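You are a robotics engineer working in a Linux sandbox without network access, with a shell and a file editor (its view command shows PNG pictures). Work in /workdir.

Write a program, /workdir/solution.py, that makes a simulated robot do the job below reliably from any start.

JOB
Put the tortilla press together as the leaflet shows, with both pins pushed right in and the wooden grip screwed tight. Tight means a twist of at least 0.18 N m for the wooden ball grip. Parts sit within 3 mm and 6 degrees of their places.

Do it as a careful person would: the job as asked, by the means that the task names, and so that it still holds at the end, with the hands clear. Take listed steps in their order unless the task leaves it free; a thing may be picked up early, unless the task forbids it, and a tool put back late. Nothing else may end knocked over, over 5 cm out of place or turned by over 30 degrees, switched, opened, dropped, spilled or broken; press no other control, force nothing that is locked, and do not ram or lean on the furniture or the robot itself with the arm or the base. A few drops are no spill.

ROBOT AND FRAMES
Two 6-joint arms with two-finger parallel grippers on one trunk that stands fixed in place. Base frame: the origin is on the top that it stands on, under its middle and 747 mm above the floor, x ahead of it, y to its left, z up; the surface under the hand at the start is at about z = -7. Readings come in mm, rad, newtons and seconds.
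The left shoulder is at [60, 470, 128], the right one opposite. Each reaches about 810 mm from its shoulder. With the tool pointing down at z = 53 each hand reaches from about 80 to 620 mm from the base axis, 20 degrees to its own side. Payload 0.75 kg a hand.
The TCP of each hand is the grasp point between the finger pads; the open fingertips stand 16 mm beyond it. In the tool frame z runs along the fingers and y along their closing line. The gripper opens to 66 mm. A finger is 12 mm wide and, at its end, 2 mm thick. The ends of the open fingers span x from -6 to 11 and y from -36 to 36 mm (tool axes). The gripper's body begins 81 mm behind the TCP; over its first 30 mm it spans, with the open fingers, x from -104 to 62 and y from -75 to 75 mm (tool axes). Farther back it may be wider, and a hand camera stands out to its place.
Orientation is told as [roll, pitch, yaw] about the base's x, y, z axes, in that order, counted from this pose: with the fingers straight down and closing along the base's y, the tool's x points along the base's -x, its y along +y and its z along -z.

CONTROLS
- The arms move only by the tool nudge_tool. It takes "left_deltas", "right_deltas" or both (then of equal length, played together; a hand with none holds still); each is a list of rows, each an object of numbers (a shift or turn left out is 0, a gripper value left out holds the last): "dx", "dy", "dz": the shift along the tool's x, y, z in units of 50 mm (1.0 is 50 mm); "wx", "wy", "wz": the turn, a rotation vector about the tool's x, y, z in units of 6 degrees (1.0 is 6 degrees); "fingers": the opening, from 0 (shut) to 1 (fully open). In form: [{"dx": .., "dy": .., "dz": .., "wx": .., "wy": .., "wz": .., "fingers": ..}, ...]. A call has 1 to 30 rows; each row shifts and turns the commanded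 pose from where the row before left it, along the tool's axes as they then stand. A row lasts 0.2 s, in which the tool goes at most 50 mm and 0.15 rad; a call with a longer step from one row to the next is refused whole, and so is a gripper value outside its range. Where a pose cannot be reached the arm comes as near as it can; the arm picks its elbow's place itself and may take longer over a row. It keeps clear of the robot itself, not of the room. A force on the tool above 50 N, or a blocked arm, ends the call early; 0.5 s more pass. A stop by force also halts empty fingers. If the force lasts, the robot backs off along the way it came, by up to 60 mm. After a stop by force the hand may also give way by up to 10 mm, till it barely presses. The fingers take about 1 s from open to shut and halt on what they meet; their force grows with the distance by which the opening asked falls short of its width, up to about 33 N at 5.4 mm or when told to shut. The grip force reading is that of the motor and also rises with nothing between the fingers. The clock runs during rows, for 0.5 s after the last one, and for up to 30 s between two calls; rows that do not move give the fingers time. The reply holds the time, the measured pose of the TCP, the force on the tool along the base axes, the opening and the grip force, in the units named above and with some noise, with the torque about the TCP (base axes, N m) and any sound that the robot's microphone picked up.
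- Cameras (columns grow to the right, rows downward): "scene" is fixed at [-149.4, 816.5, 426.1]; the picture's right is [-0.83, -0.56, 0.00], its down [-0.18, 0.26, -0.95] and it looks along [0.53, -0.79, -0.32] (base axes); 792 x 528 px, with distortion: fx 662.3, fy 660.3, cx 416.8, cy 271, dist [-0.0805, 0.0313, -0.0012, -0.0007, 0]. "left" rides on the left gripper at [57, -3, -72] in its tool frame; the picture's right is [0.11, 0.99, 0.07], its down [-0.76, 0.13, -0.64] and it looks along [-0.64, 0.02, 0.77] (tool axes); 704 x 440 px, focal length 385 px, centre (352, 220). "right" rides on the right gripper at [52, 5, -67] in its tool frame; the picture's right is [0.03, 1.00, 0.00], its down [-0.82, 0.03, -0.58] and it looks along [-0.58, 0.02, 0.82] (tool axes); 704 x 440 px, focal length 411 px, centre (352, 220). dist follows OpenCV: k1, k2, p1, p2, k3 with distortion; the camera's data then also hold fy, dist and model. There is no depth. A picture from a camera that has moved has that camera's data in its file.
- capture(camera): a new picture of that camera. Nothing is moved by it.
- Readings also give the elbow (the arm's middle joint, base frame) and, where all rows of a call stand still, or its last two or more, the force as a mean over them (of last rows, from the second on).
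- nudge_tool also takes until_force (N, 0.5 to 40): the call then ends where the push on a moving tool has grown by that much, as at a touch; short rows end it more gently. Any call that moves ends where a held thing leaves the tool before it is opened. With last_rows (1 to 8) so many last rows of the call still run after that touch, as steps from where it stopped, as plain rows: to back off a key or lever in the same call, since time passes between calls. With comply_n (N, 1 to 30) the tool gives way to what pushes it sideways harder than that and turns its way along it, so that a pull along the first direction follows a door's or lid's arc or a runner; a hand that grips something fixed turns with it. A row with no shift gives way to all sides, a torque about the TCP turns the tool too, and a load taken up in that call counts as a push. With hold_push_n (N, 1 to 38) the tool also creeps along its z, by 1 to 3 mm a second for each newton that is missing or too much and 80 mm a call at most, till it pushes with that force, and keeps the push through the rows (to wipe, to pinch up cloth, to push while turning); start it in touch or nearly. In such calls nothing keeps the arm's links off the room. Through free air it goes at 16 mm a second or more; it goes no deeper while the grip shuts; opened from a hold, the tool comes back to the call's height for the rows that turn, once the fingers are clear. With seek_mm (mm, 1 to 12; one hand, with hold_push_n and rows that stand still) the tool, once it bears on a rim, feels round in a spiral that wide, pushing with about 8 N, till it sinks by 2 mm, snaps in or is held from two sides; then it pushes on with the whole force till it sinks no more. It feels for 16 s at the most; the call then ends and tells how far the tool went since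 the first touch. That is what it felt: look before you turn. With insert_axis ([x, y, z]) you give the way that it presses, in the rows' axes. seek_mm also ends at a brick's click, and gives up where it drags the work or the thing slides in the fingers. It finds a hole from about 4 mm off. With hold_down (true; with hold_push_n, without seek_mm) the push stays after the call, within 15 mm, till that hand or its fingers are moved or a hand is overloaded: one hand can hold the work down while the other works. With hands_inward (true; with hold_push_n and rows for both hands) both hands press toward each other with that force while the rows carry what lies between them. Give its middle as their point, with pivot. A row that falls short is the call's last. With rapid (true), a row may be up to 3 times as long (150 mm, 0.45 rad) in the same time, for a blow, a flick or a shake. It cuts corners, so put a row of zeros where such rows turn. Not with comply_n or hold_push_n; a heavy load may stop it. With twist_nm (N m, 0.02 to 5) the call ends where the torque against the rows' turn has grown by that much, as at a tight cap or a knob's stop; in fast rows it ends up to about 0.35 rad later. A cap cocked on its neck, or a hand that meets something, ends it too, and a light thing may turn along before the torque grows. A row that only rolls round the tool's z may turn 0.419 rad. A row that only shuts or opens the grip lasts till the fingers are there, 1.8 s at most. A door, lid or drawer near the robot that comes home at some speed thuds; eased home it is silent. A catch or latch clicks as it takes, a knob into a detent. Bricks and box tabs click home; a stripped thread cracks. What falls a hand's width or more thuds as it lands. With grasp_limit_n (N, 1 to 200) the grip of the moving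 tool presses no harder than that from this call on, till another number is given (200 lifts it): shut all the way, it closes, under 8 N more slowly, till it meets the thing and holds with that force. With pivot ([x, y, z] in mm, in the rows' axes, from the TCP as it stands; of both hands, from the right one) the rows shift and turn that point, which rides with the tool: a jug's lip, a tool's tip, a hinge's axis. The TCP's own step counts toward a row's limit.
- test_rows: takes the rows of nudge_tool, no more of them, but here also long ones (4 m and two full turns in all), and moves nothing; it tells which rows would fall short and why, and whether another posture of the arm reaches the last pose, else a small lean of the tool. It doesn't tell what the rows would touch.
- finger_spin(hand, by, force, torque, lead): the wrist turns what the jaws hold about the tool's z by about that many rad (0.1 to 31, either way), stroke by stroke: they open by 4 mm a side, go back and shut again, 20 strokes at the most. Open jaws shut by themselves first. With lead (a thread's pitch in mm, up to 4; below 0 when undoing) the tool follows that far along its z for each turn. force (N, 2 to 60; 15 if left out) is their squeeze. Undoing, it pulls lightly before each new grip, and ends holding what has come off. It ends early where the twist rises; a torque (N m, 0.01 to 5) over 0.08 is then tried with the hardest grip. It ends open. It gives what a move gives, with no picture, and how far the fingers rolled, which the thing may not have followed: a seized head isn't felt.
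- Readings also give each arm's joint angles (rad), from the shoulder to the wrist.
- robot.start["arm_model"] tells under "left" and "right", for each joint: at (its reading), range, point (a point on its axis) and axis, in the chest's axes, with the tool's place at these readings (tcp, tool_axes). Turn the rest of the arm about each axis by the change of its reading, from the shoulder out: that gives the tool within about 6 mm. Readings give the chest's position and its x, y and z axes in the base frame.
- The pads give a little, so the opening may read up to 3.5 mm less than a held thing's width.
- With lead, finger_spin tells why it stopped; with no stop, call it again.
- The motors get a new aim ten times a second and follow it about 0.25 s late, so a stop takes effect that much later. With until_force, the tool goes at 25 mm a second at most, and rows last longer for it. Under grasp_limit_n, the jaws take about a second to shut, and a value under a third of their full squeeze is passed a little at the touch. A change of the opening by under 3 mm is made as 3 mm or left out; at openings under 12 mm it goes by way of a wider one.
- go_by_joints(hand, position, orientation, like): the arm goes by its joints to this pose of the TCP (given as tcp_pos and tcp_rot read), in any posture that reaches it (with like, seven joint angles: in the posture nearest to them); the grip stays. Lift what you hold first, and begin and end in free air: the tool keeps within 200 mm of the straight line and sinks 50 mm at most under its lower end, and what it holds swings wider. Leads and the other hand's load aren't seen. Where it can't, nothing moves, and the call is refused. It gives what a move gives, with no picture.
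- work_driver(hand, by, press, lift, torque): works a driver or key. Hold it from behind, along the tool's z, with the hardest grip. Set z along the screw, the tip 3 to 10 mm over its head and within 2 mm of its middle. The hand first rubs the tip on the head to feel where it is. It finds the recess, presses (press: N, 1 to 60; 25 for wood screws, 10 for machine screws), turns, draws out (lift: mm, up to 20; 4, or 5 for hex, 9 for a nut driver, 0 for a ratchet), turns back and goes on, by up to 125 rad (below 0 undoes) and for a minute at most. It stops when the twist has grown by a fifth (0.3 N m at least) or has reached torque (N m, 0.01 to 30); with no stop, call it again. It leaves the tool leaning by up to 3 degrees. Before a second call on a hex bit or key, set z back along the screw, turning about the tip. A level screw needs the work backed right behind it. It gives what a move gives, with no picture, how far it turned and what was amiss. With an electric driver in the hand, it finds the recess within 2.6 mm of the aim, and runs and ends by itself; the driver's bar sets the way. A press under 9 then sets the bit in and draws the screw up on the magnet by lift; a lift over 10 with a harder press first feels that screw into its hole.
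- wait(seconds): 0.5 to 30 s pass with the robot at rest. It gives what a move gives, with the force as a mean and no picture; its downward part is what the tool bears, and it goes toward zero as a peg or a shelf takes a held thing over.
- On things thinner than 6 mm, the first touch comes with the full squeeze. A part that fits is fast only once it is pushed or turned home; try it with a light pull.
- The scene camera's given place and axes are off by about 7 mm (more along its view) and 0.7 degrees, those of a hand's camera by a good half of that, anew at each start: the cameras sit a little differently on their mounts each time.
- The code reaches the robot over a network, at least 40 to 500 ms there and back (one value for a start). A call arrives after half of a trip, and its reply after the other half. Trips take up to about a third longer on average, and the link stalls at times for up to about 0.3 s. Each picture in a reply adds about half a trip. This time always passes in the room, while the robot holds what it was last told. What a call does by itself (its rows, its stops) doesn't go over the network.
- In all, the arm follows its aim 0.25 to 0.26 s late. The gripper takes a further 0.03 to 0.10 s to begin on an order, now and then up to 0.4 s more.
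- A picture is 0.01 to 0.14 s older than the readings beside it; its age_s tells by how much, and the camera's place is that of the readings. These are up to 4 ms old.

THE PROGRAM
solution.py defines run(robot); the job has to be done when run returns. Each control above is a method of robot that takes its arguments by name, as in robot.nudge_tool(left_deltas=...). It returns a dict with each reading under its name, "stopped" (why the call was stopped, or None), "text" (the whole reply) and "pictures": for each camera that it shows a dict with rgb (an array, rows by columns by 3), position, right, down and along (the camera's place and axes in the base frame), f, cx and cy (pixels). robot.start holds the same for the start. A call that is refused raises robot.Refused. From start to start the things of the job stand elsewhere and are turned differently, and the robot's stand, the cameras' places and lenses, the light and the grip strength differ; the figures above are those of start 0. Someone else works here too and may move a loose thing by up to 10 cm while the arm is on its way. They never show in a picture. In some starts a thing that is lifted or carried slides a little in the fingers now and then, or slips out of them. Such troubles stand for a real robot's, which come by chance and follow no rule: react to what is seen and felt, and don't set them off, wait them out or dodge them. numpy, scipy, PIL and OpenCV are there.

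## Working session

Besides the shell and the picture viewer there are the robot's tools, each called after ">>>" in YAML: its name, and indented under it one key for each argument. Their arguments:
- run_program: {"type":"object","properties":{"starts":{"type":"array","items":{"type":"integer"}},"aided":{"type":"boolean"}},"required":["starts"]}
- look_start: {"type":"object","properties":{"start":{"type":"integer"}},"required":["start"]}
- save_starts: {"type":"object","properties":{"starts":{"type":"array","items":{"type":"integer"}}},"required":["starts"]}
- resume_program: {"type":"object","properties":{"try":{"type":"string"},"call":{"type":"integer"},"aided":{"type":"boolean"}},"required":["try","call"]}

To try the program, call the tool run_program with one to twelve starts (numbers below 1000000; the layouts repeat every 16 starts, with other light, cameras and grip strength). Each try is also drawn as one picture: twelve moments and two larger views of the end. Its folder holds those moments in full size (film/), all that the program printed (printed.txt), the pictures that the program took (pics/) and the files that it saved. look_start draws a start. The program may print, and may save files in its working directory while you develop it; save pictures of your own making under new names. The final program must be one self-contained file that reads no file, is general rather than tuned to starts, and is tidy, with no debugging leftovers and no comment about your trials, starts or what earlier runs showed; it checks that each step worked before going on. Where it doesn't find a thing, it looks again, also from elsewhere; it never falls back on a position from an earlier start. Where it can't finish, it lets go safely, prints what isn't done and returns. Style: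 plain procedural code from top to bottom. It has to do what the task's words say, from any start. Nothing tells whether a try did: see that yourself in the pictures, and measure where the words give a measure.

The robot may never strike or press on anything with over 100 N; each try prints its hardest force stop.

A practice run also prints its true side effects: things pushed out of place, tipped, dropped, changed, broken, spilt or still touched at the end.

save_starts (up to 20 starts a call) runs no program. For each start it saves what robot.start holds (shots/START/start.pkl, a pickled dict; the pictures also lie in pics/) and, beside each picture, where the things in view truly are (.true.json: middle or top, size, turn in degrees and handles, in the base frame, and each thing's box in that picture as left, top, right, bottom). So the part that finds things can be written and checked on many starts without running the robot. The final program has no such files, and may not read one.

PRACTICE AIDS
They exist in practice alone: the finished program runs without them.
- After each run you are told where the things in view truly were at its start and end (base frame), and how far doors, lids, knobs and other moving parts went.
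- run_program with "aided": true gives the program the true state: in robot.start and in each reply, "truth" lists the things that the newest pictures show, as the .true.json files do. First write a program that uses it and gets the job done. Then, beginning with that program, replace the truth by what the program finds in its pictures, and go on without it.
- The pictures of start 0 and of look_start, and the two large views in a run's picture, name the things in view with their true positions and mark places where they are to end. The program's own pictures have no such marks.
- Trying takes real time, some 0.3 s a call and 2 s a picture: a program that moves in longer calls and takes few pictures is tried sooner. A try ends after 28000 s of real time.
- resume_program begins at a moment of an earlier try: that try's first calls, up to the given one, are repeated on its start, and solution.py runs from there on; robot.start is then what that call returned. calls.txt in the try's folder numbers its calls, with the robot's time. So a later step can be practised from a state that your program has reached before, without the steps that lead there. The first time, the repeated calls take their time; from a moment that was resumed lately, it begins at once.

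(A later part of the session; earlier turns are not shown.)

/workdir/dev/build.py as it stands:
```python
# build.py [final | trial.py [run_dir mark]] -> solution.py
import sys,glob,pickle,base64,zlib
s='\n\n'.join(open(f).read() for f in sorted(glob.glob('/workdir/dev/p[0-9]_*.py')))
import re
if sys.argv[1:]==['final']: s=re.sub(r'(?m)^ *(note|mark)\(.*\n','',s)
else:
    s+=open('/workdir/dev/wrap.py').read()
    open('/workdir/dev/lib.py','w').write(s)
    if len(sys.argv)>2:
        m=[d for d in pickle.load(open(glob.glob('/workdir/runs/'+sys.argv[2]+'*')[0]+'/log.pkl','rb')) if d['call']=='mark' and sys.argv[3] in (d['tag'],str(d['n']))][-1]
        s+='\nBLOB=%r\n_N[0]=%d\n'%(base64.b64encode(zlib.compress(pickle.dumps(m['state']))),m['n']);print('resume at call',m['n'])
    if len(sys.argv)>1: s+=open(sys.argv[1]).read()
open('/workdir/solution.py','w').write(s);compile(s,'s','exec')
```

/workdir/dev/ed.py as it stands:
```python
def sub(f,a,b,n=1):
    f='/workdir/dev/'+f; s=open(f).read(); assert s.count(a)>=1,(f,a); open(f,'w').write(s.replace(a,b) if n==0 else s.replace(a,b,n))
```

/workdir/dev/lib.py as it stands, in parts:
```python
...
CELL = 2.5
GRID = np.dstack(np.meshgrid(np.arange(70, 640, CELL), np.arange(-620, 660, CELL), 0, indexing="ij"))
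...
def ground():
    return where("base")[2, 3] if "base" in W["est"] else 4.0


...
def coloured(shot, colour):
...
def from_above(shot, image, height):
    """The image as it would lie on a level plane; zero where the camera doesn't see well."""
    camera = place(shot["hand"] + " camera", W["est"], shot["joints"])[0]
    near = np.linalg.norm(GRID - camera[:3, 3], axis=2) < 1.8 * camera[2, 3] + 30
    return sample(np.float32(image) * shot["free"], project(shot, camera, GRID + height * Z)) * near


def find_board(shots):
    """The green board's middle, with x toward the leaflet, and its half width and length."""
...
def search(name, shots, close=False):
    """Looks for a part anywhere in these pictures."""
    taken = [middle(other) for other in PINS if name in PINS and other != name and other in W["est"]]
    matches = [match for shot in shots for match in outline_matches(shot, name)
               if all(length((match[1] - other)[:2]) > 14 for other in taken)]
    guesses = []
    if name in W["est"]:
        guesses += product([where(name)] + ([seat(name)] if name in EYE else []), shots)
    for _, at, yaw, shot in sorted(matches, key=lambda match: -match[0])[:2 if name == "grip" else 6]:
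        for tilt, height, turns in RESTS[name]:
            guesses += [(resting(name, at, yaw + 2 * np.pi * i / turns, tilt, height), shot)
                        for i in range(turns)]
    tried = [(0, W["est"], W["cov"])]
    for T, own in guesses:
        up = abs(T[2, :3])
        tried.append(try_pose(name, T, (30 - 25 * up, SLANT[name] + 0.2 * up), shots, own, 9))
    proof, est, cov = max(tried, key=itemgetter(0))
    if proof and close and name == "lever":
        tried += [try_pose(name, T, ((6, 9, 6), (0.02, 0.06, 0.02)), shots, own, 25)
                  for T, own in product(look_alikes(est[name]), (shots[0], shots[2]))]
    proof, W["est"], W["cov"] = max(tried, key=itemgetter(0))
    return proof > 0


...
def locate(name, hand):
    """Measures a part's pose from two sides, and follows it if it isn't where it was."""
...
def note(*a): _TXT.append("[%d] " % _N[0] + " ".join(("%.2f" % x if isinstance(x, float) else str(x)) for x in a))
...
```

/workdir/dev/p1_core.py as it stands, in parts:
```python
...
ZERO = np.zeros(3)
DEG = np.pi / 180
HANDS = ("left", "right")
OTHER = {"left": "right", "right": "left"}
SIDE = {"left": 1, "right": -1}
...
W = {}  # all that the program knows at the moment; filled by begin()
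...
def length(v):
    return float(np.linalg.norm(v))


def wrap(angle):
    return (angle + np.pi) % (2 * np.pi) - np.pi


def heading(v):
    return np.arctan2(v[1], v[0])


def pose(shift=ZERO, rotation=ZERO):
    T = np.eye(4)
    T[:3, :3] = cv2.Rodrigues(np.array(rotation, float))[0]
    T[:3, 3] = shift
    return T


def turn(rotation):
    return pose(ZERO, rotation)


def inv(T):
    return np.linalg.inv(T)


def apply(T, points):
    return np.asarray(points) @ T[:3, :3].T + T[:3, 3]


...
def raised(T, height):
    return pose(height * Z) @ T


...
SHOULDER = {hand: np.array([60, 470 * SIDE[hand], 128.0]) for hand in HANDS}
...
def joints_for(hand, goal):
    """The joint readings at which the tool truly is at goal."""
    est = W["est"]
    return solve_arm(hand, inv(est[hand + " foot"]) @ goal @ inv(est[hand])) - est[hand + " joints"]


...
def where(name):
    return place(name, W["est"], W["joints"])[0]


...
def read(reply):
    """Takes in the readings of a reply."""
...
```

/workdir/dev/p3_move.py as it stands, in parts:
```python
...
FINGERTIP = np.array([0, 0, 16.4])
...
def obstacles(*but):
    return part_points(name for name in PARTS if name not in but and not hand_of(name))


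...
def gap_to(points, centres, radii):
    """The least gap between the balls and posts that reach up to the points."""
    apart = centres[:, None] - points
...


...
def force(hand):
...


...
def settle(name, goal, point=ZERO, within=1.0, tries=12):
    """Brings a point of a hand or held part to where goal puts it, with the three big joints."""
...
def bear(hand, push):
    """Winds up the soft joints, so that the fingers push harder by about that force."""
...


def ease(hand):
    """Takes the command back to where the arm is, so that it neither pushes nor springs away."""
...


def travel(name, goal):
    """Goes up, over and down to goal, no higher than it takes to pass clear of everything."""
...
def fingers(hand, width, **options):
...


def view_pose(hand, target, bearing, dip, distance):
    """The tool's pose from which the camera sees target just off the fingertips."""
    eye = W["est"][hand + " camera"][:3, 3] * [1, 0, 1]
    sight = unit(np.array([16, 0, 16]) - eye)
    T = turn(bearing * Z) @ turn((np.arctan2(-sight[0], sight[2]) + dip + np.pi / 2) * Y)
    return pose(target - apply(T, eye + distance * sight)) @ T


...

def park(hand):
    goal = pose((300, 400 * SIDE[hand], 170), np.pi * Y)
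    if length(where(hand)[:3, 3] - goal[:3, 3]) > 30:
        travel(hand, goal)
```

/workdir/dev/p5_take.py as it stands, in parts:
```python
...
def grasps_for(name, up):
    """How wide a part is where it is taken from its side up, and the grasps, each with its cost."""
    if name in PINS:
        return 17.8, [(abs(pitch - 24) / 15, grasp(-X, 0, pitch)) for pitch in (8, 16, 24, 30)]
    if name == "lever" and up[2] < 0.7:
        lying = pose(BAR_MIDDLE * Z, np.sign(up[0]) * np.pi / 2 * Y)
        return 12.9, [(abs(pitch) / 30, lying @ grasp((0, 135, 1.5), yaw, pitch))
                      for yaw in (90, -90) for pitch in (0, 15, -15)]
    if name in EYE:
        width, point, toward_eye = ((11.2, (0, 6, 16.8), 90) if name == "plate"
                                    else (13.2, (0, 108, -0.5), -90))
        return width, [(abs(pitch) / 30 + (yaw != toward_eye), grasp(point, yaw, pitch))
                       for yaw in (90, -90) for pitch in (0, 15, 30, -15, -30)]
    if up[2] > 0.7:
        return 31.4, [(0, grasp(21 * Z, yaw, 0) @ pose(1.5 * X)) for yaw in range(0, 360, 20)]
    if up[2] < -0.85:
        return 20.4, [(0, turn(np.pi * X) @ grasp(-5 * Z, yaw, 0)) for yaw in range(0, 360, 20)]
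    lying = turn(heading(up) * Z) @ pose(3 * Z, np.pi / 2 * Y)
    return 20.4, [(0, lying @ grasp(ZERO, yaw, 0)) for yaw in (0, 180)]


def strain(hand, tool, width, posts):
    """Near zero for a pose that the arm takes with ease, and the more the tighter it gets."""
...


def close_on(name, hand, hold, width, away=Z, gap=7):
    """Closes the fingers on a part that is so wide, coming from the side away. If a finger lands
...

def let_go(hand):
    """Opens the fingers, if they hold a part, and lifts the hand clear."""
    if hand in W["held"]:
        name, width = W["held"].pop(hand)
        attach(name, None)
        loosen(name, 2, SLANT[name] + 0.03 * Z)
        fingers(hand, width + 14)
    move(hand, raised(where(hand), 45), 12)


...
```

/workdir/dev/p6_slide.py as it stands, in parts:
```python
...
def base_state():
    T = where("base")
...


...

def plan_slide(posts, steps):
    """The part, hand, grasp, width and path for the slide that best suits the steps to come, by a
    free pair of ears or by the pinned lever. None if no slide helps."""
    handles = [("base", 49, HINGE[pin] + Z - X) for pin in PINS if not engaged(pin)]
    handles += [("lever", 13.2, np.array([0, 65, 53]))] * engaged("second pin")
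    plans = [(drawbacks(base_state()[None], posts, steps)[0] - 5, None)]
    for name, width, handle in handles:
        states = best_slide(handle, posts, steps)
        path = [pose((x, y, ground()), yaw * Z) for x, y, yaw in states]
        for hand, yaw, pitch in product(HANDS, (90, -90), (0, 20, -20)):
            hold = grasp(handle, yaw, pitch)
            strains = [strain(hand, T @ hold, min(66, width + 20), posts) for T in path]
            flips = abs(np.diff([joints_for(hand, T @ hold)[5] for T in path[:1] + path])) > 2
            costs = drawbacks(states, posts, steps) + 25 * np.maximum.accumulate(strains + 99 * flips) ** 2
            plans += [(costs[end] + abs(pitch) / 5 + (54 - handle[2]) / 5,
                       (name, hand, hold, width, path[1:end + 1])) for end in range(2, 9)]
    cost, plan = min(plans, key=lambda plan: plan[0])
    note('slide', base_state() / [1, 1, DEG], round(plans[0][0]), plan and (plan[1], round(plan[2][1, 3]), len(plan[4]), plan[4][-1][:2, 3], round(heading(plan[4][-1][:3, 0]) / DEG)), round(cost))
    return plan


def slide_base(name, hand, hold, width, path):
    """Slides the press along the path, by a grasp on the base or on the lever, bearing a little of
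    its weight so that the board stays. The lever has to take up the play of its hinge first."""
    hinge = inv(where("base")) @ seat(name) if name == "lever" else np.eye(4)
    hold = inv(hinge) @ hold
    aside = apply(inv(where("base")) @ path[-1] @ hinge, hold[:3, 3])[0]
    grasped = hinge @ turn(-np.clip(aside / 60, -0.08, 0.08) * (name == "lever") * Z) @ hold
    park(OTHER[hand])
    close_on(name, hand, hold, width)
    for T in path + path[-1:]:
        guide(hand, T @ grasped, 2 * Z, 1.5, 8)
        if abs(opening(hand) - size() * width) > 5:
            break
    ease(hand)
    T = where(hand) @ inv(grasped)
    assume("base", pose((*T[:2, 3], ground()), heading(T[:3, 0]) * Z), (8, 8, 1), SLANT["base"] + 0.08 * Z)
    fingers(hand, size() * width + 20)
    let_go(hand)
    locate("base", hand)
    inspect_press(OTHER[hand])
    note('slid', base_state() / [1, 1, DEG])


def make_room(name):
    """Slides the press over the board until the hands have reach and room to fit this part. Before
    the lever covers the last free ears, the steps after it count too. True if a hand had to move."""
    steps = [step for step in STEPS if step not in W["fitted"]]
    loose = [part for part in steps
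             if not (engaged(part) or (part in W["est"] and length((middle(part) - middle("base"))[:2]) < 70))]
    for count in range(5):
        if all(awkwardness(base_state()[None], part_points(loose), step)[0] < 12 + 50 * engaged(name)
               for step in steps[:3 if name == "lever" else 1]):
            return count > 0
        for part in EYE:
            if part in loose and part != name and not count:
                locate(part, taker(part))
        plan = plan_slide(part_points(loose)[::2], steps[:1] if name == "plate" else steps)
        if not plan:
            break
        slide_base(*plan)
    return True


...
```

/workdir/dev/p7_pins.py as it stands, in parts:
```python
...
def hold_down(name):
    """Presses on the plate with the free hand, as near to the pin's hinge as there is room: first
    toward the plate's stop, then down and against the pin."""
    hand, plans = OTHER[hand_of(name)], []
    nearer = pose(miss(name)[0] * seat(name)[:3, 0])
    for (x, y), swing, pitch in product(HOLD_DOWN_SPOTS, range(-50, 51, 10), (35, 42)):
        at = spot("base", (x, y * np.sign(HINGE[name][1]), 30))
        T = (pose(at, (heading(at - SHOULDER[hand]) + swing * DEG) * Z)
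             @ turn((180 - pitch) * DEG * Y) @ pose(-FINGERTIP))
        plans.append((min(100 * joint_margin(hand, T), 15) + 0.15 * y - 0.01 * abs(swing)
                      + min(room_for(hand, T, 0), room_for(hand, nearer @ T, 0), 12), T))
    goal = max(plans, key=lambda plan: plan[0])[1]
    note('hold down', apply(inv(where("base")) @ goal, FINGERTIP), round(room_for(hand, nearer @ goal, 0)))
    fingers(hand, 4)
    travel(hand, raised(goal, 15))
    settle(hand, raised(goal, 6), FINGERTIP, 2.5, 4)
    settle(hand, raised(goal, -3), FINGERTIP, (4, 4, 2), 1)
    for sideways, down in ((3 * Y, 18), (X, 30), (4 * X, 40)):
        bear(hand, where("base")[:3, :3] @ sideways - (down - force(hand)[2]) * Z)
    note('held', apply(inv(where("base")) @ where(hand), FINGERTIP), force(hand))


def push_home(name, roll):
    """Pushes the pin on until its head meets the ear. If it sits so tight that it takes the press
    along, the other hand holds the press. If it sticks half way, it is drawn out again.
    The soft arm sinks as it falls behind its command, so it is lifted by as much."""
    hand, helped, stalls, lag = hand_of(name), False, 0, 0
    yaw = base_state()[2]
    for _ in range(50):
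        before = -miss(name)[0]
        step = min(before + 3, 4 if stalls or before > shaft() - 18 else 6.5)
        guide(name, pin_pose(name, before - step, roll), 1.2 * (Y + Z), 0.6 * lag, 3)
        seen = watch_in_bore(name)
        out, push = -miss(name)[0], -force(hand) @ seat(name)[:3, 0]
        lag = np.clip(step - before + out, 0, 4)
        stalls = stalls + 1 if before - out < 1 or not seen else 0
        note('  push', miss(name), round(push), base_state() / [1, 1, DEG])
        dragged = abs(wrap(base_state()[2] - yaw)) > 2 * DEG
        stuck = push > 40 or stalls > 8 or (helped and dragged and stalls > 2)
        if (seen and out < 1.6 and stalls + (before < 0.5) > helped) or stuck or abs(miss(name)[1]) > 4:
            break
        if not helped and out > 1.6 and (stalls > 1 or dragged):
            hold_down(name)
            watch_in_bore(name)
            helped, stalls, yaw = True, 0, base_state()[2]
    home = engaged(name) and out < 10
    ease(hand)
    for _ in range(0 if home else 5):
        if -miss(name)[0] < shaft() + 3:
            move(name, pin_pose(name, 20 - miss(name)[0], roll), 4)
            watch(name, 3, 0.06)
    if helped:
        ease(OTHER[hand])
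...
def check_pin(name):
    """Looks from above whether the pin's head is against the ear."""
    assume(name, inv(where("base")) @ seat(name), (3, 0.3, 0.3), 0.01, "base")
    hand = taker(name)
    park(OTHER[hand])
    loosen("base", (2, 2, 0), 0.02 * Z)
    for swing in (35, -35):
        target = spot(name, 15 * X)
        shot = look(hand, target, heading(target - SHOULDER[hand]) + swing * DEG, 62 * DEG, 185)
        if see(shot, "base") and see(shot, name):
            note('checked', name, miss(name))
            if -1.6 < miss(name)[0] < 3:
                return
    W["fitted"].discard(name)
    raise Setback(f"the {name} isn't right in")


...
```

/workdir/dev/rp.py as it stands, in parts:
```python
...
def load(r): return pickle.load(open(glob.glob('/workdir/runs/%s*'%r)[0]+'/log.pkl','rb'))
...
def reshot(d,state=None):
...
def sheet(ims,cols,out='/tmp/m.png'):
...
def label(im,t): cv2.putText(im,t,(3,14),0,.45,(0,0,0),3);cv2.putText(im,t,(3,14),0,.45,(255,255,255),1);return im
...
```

View /tmp/m.png

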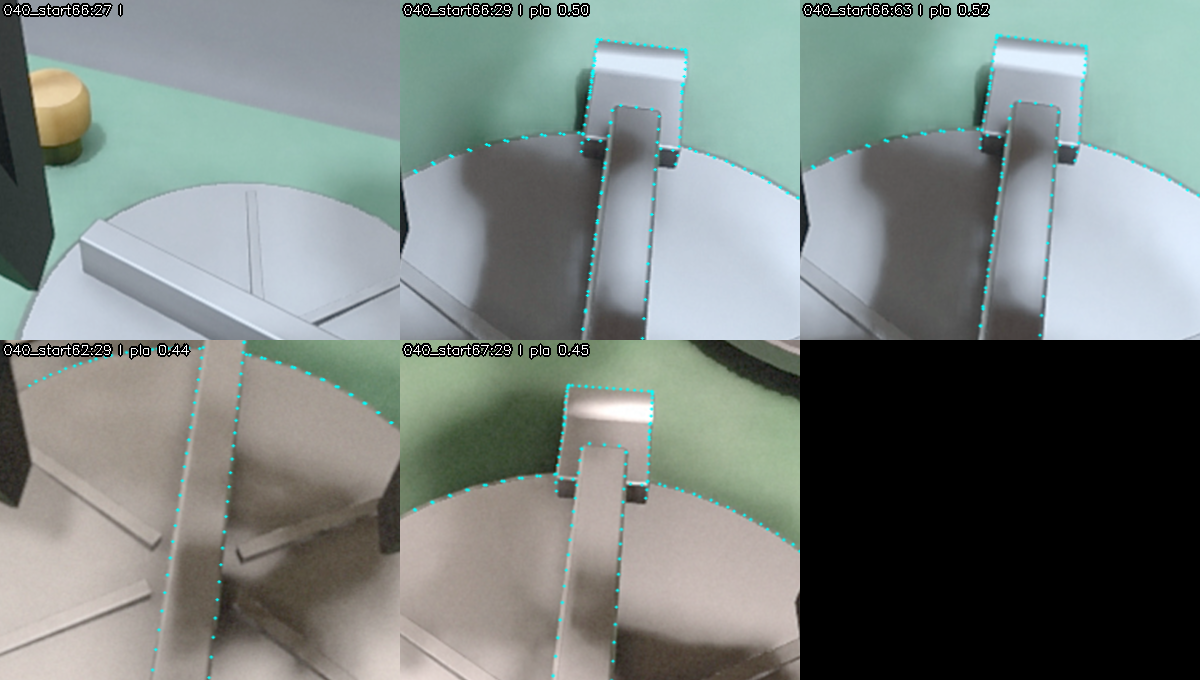

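```bash
cd /workdir/dev; python3 - <<'E'
from ed import sub
sub('p5_take.py','(0, 6, 16.8)','(0, 6, 18.9)')
sub('p3_move.py','''def view_pose(''','''def press_on(hand, goal, *pushes):
    """Sets the shut fingers down at goal, and bears on with each (sideways, downward) force in turn."""
    fingers(hand, 4)
    travel(hand, raised(goal, 15))
    settle(hand, raised(goal, 6), FINGERTIP, 2.5, 4)
    settle(hand, raised(goal, -3), FINGERTIP, (4, 4, 2), 1)
    for sideways, down in pushes:
        bear(hand, sideways - (down - force(hand)[2]) * Z)
    note('pressing', apply(inv(goal) @ where(hand), FINGERTIP) - FINGERTIP, force(hand))


def view_pose(''')
sub('p7_pins.py','''    fingers(hand, 4)
    travel(hand, raised(goal, 15))
    settle(hand, raised(goal, 6), FINGERTIP, 2.5, 4)
    settle(hand, raised(goal, -3), FINGERTIP, (4, 4, 2), 1)
    for sideways, down in ((3 * Y, 18), (X, 30), (4 * X, 40)):
        bear(hand, where("base")[:3, :3] @ sideways - (down - force(hand)[2]) * Z)
    note('held', apply(inv(where("base")) @ where(hand), FINGERTIP), force(hand))
''','''    x, y = where("base")[:3, :2].T
    press_on(hand, goal, (3 * y, 18), (x, 30), (4 * x, 38))
''')
sub('p7_pins.py','    yaw = base_state()[2]\n','    stood = base_state()\n')
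sub('p7_pins.py','dragged = abs(wrap(base_state()[2] - yaw)) > 2 * DEG','''moved = base_state() - stood
        dragged = abs(wrap(moved[2])) > 2 * DEG or length(moved[:2]) > 6''')
sub('p7_pins.py','helped, stalls, yaw = True, 0, base_state()[2]','helped, stalls, stood = True, 0, base_state()')
sub('p6_slide.py','''def slide_base(''','''def steady_board(hand, path):
    """Presses on a free spot of the board, well away from the path of the press."""
    posts, plans = obstacles()[::2], []
    for x, y in product(range(140, 441, 20), range(120, 481, 20)):
        at = np.array([x, y * SIDE[hand], ground()])
        T = pose(at, heading(at - SHOULDER[hand]) * Z) @ turn(np.pi * Y) @ pose(-FINGERTIP)
        inside = (W["board size"] - abs(apply(inv(W["board"]), at)[:2])).min()
        apart = min(length(at - stop[:3, 3]) for stop in path)
        plans.append((2 * min(inside, 35) + min(gap_to(posts, at[None], 0), 65) + min(apart, 260)
                      - 30 * strain(hand, T, 4, posts) - 0.02 * length(at - SHOULDER[hand]), T))
    goal = max(plans, key=itemgetter(0))[1]
    note('steady', hand, goal[:3, 3], max(plans, key=itemgetter(0))[0] - 395)
    press_on(hand, goal, (ZERO, 10), (ZERO, 16), (ZERO, 18))


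def slide_base(''')
sub('p6_slide.py','''by a grasp on the base or on the lever, bearing a little of
    its weight so that the board stays. The lever has to take up the play of its hinge first."""''','''by a grasp on the base or on the lever, while the other hand
    holds the board. The lever has to take up the play of its hinge first."""''')
sub('p6_slide.py','''    park(OTHER[hand])
    close_on(name, hand, hold, width)
''','''    park(hand)
    steady_board(OTHER[hand], path)
    close_on(name, hand, hold, width)
''')
sub('p6_slide.py','''    let_go(hand)
    locate("base", hand)''','''    let_go(hand)
    ease(OTHER[hand])
    let_go(OTHER[hand])
    locate("base", hand)''')
sub('p6_slide.py','def plan_slide(posts, steps):','def plan_slide(posts, steps, gain):')
sub('p6_slide.py','None if no slide helps.','None if no slide brings that gain.')
sub('p6_slide.py','posts, steps)[0] - 5, None)]','posts, steps)[0] - gain, None)]')
sub('p6_slide.py','if name == "plate" else steps)','if name == "plate" else steps, 5 + 6 * count)')
s=open('p6_slide.py').read(); a=s.index("    cost, plan = min("); b=s.index("    return plan\n")
s=s[:a]+"    return min(plans, key=itemgetter(0))[1]\n"+s[b+len("    return plan\n"):]
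s=s.replace("    hinge = inv(where(\"base\"))","    note('slide', base_state() / [1, 1, DEG], (hand, round(hold[1, 3]), len(path), path[-1][:2, 3], round(heading(path[-1][:3, 0]) / DEG)))\n    hinge = inv(where(\"base\"))")
open('p6_slide.py','w').write(s)
import glob
for f in glob.glob('p[0-9]_*.py'):
    s=open(f).read(); open(f,'w').write(s.replace('key=lambda plan: plan[0]','key=itemgetter(0)'))
E
python3 build.py; cat > o_st.py <<'E'
from rp import *
import re
lib.press_on=lambda h,g,*a:G.append(g)
for run in sorted(sum([glob.glob('/workdir/runs/%s*'%a) for a in sys.argv[1:]],[])):
    if not os.path.exists(run+'/log.pkl'): continue
    L=pickle.load(open(run+'/log.pkl','rb')); m=[d for d in L if d['call']=='mark' and d['tag']=='plate'][0]
    d=[d for d in L if d['call']=='capture' and d['n']<=m['n']][-1]; reshot(d,m['state']); out=''
    W['joints']={h:joints_for(h,pose((300,400*SIDE[h],170),np.pi*Y)) for h in HANDS}
    for h in HANDS:
        G=[]; steady_board(h,[where('base')]); at=G[0][:3,3]*[1,1,0]
        out+=' | %s in %d free %d true %d'%(at[:2].round(),(W["board size"] - abs(apply(inv(W["board"]), at)[:2])).min(),gap_to(obstacles(),at[None],0),min(length((t['centre']-at)[:2]) for t in L[0]['start']['truth'] if 'pin' in t['name'] or 'grip' in t['name']))
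    print(run[-2:],W['board size'].round(),out)
E
python3 o_st.py 039 040
```

```text
48 [147. 403.]  | [140. 300.] in 37 free 184 true 213 | [ 260. -420.] in 39 free 90 true 125
49 [144. 396.]  | [220. 420.] in 35 free 257 true 271 | [ 260. -280.] in 39 free 121 true 148
53 [147. 408.]  | [140. 220.] in 94 free 70 true 115 | [ 240. -400.] in 39 free 68 true 74
55 [151. 395.]  | [140. 300.] in 35 free 140 true 173 | [ 280. -360.] in 36 free 98 true 109
56 [144. 419.]  | [260. 400.] in 43 free 134 true 153 | [ 220. -340.] in 44 free 139 true 155
58 [146. 400.]  | [260. 420.] in 40 free 172 true 183 | [ 220. -280.] in 36 free 103 true 113
59 [150. 395.]  | [220. 360.] in 44 free 218 true 231 | [ 140. -340.] in 35 free 108 true 147
60 [146. 416.]  | [220. 320.] in 49 free 76 true 93 | [ 140. -320.] in 40 free 114 true 148
63 [143. 416.]  | [140. 280.] in 38 free 120 true 650 | [ 220. -460.] in 36 free 110 true 148
50 [150. 418.]  | [220. 400.] in 37 free 180 true 195 | [ 260. -220.] in 106 free 73 true 97
57 [150. 416.]  | [160. 300.] in 37 free 284 true 27 | [ 240. -400.] in 36 free 131 true 155
62 [140. 406.]  | [260. 380.] in 36 free 303 true 237 | [ 220. -320.] in 39 free 81 true 106
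64 [147. 403.]  | [140. 300.] in 36 free 191 true 213 | [ 260. -420.] in 39 free 94 true 125
65 [143. 396.]  | [240. 420.] in 50 free 240 true 252 | [ 260. -280.] in 37 free 116 true 148
66 [151. 417.]  | [220. 420.] in 38 free 164 true 198 | [ 160. -320.] in 37 free 118 true 19
67 [141. 398.]  | [280. 400.] in 36 free 233 true 253 | [ 140. -280.] in 45 free 123 true 135
68 [145. 409.]  | [220. 420.] in 47 free 180 true 205 | [ 220. -260.] in 42 free 71 true 109
69 [259. 447.]  | [200. 400.] in 67 free 84 true 84 | [ 140. -340.] in 87 free 107 true 139
70 [148. 422.]  | [220. 460.] in 36 free 81 true 103 | [ 240. -300.] in 41 free 100 true 124
71 [151. 395.]  | [140. 300.] in 35 free 152 true 183 | [ 280. -360.] in 37 free 97 true 109
72 [143. 421.]  | [260. 400.] in 46 free 128 true 153 | [ 220. -340.] in 39 free 132 true 156
```

```bash
cd /workdir/dev; cat > o_gr.py <<'E'
from rp import *
ims=[]
for r in sys.argv[1:]:
    L=load(r); m=[d for d in L if d['call']=='mark'][0]
    shots=[reshot(d,{**m['state'],'joints':d['state']['joints']}) for d in L if d['call']=='capture' and d['n']<=14]
    votes = sum(from_above(shot, coloured(shot, "green") - 0.4, ground()) for shot in shots)
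    n=sum(from_above(s,s['free'],ground()) for s in shots)+1e-6
    top=np.dstack([sum(from_above(s,s['rgb'][...,c],ground()) for s in shots)/n for c in (2,1,0)]).clip(0,255).astype(np.uint8)
    find_board(shots); v=np.dstack([np.uint8(votes>0)*200+np.uint8(votes==0)*60]*3)
    c=apply(W['board'],np.array([[1,1,0],[1,-1,0],[-1,-1,0],[-1,1,0]])*[*W['board size'],0]); p=np.int32(((c-GRID[0,0])/CELL)[:,1::-1])
    cv2.polylines(v,[p],True,(0,0,255)); ims+=[label(top[::-1,::-1].copy(),r),v[::-1,::-1].copy()]; print(r,W['colours'],W['board size'])
sheet(ims,2)
E
python3 o_gr.py 040_start69 040_start57 040_start66
```

```text
040_start69 {'left': (array([ 0.1, -0.1], dtype=float32), np.float64(0.08110045194625855)), 'right': (array([ 0.1, -0.1], dtype=float32), np.float64(0.080376478433609))} [256.6 445.6]
040_start57 {'left': (array([0.1, 0. ], dtype=float32), np.float64(0.061461460590362546)), 'right': (array([0., 0.], dtype=float32), np.float64(0.08150182604789732))} [150.1 415.8]
040_start66 {'left': (array([-0.1,  0.1], dtype=float32), np.float64(0.14898255109786984)), 'right': (array([ 0., -0.], dtype=float32), np.float64(0.09503256678581236))} [147.5 416.8]
```

View /tmp/m.png

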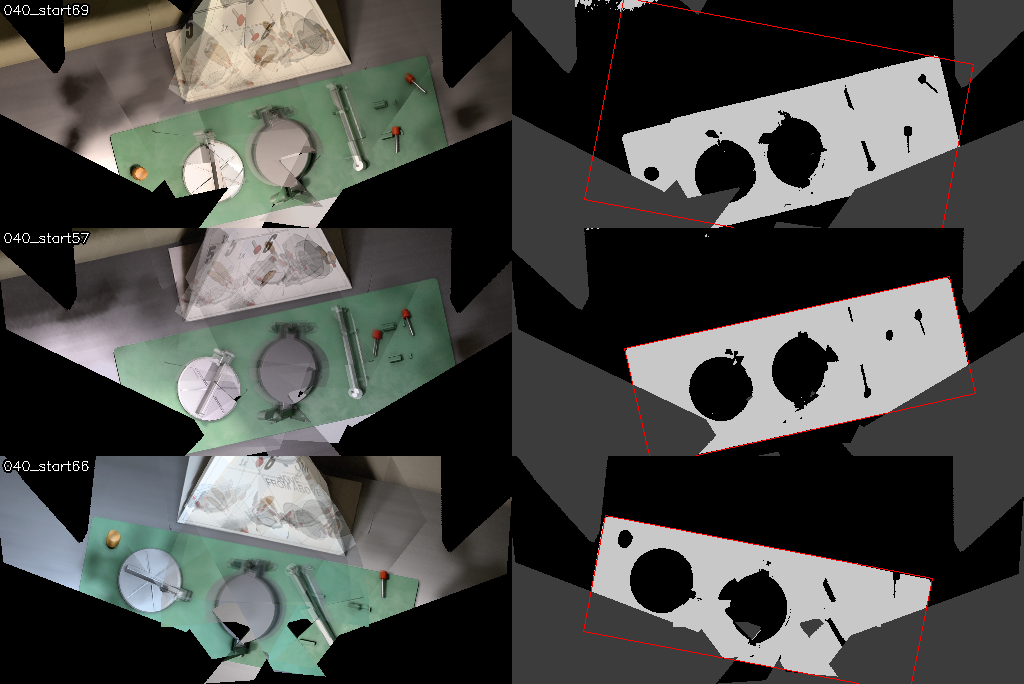

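```bash
cd /workdir; ls; ls dev; wc -l dev/p*.py
```

```text
dev
old
pics
runs
shots
solution.py
start0
build.py
calls.py
crop.py
ed.py
fing.py
fit0.pkl
fit0.py
fit1.py
fit2.py
geo.py
jt.py
lay.py
lib.py
models.py
mont.py
nt.sh
o_aim.py
o_at.py
o_bias.py
o_board.py
o_bore.py
o_creep.py
o_drag.py
o_eye.py
o_false.py
o_find.py
o_flip.py
o_fric.py
o_gm.py
o_gm2.py
o_gr.py
o_hold.py
o_j.py
o_loc.py
o_marks.py
o_mem.py
o_miss.py
o_mouth.py
o_pin.py
o_pq.py
o_rel.py
o_room.py
o_sl.py
o_slide.py
o_srch.py
o_st.py
o_sur.py
o_tip.py
o_tip2.py
o_top.py
o_tr.py
o_tw.py
ov.py
p1_core.py
p2_find.py
p3_move.py
p4_look.py
p5_take.py
p6_slide.py
p7_pins.py
p8_grip.py
p9_run.py
probe_lib.py
rp.py
t1.py
t2.py
t3.py
t4.py
t_grip.py
t_id.py
t_pin.py
t_push.py
t_settle.py
t_survey.py
th.pkl
wrap.py
  576 dev/p1_core.py
  157 dev/p2_find.py
  239 dev/p3_move.py
   76 dev/p4_look.py
  294 dev/p5_take.py
  174 dev/p6_slide.py
  133 dev/p7_pins.py
   97 dev/p8_grip.py
   88 dev/p9_run.py
   98 dev/probe_lib.py
 1932 total
```

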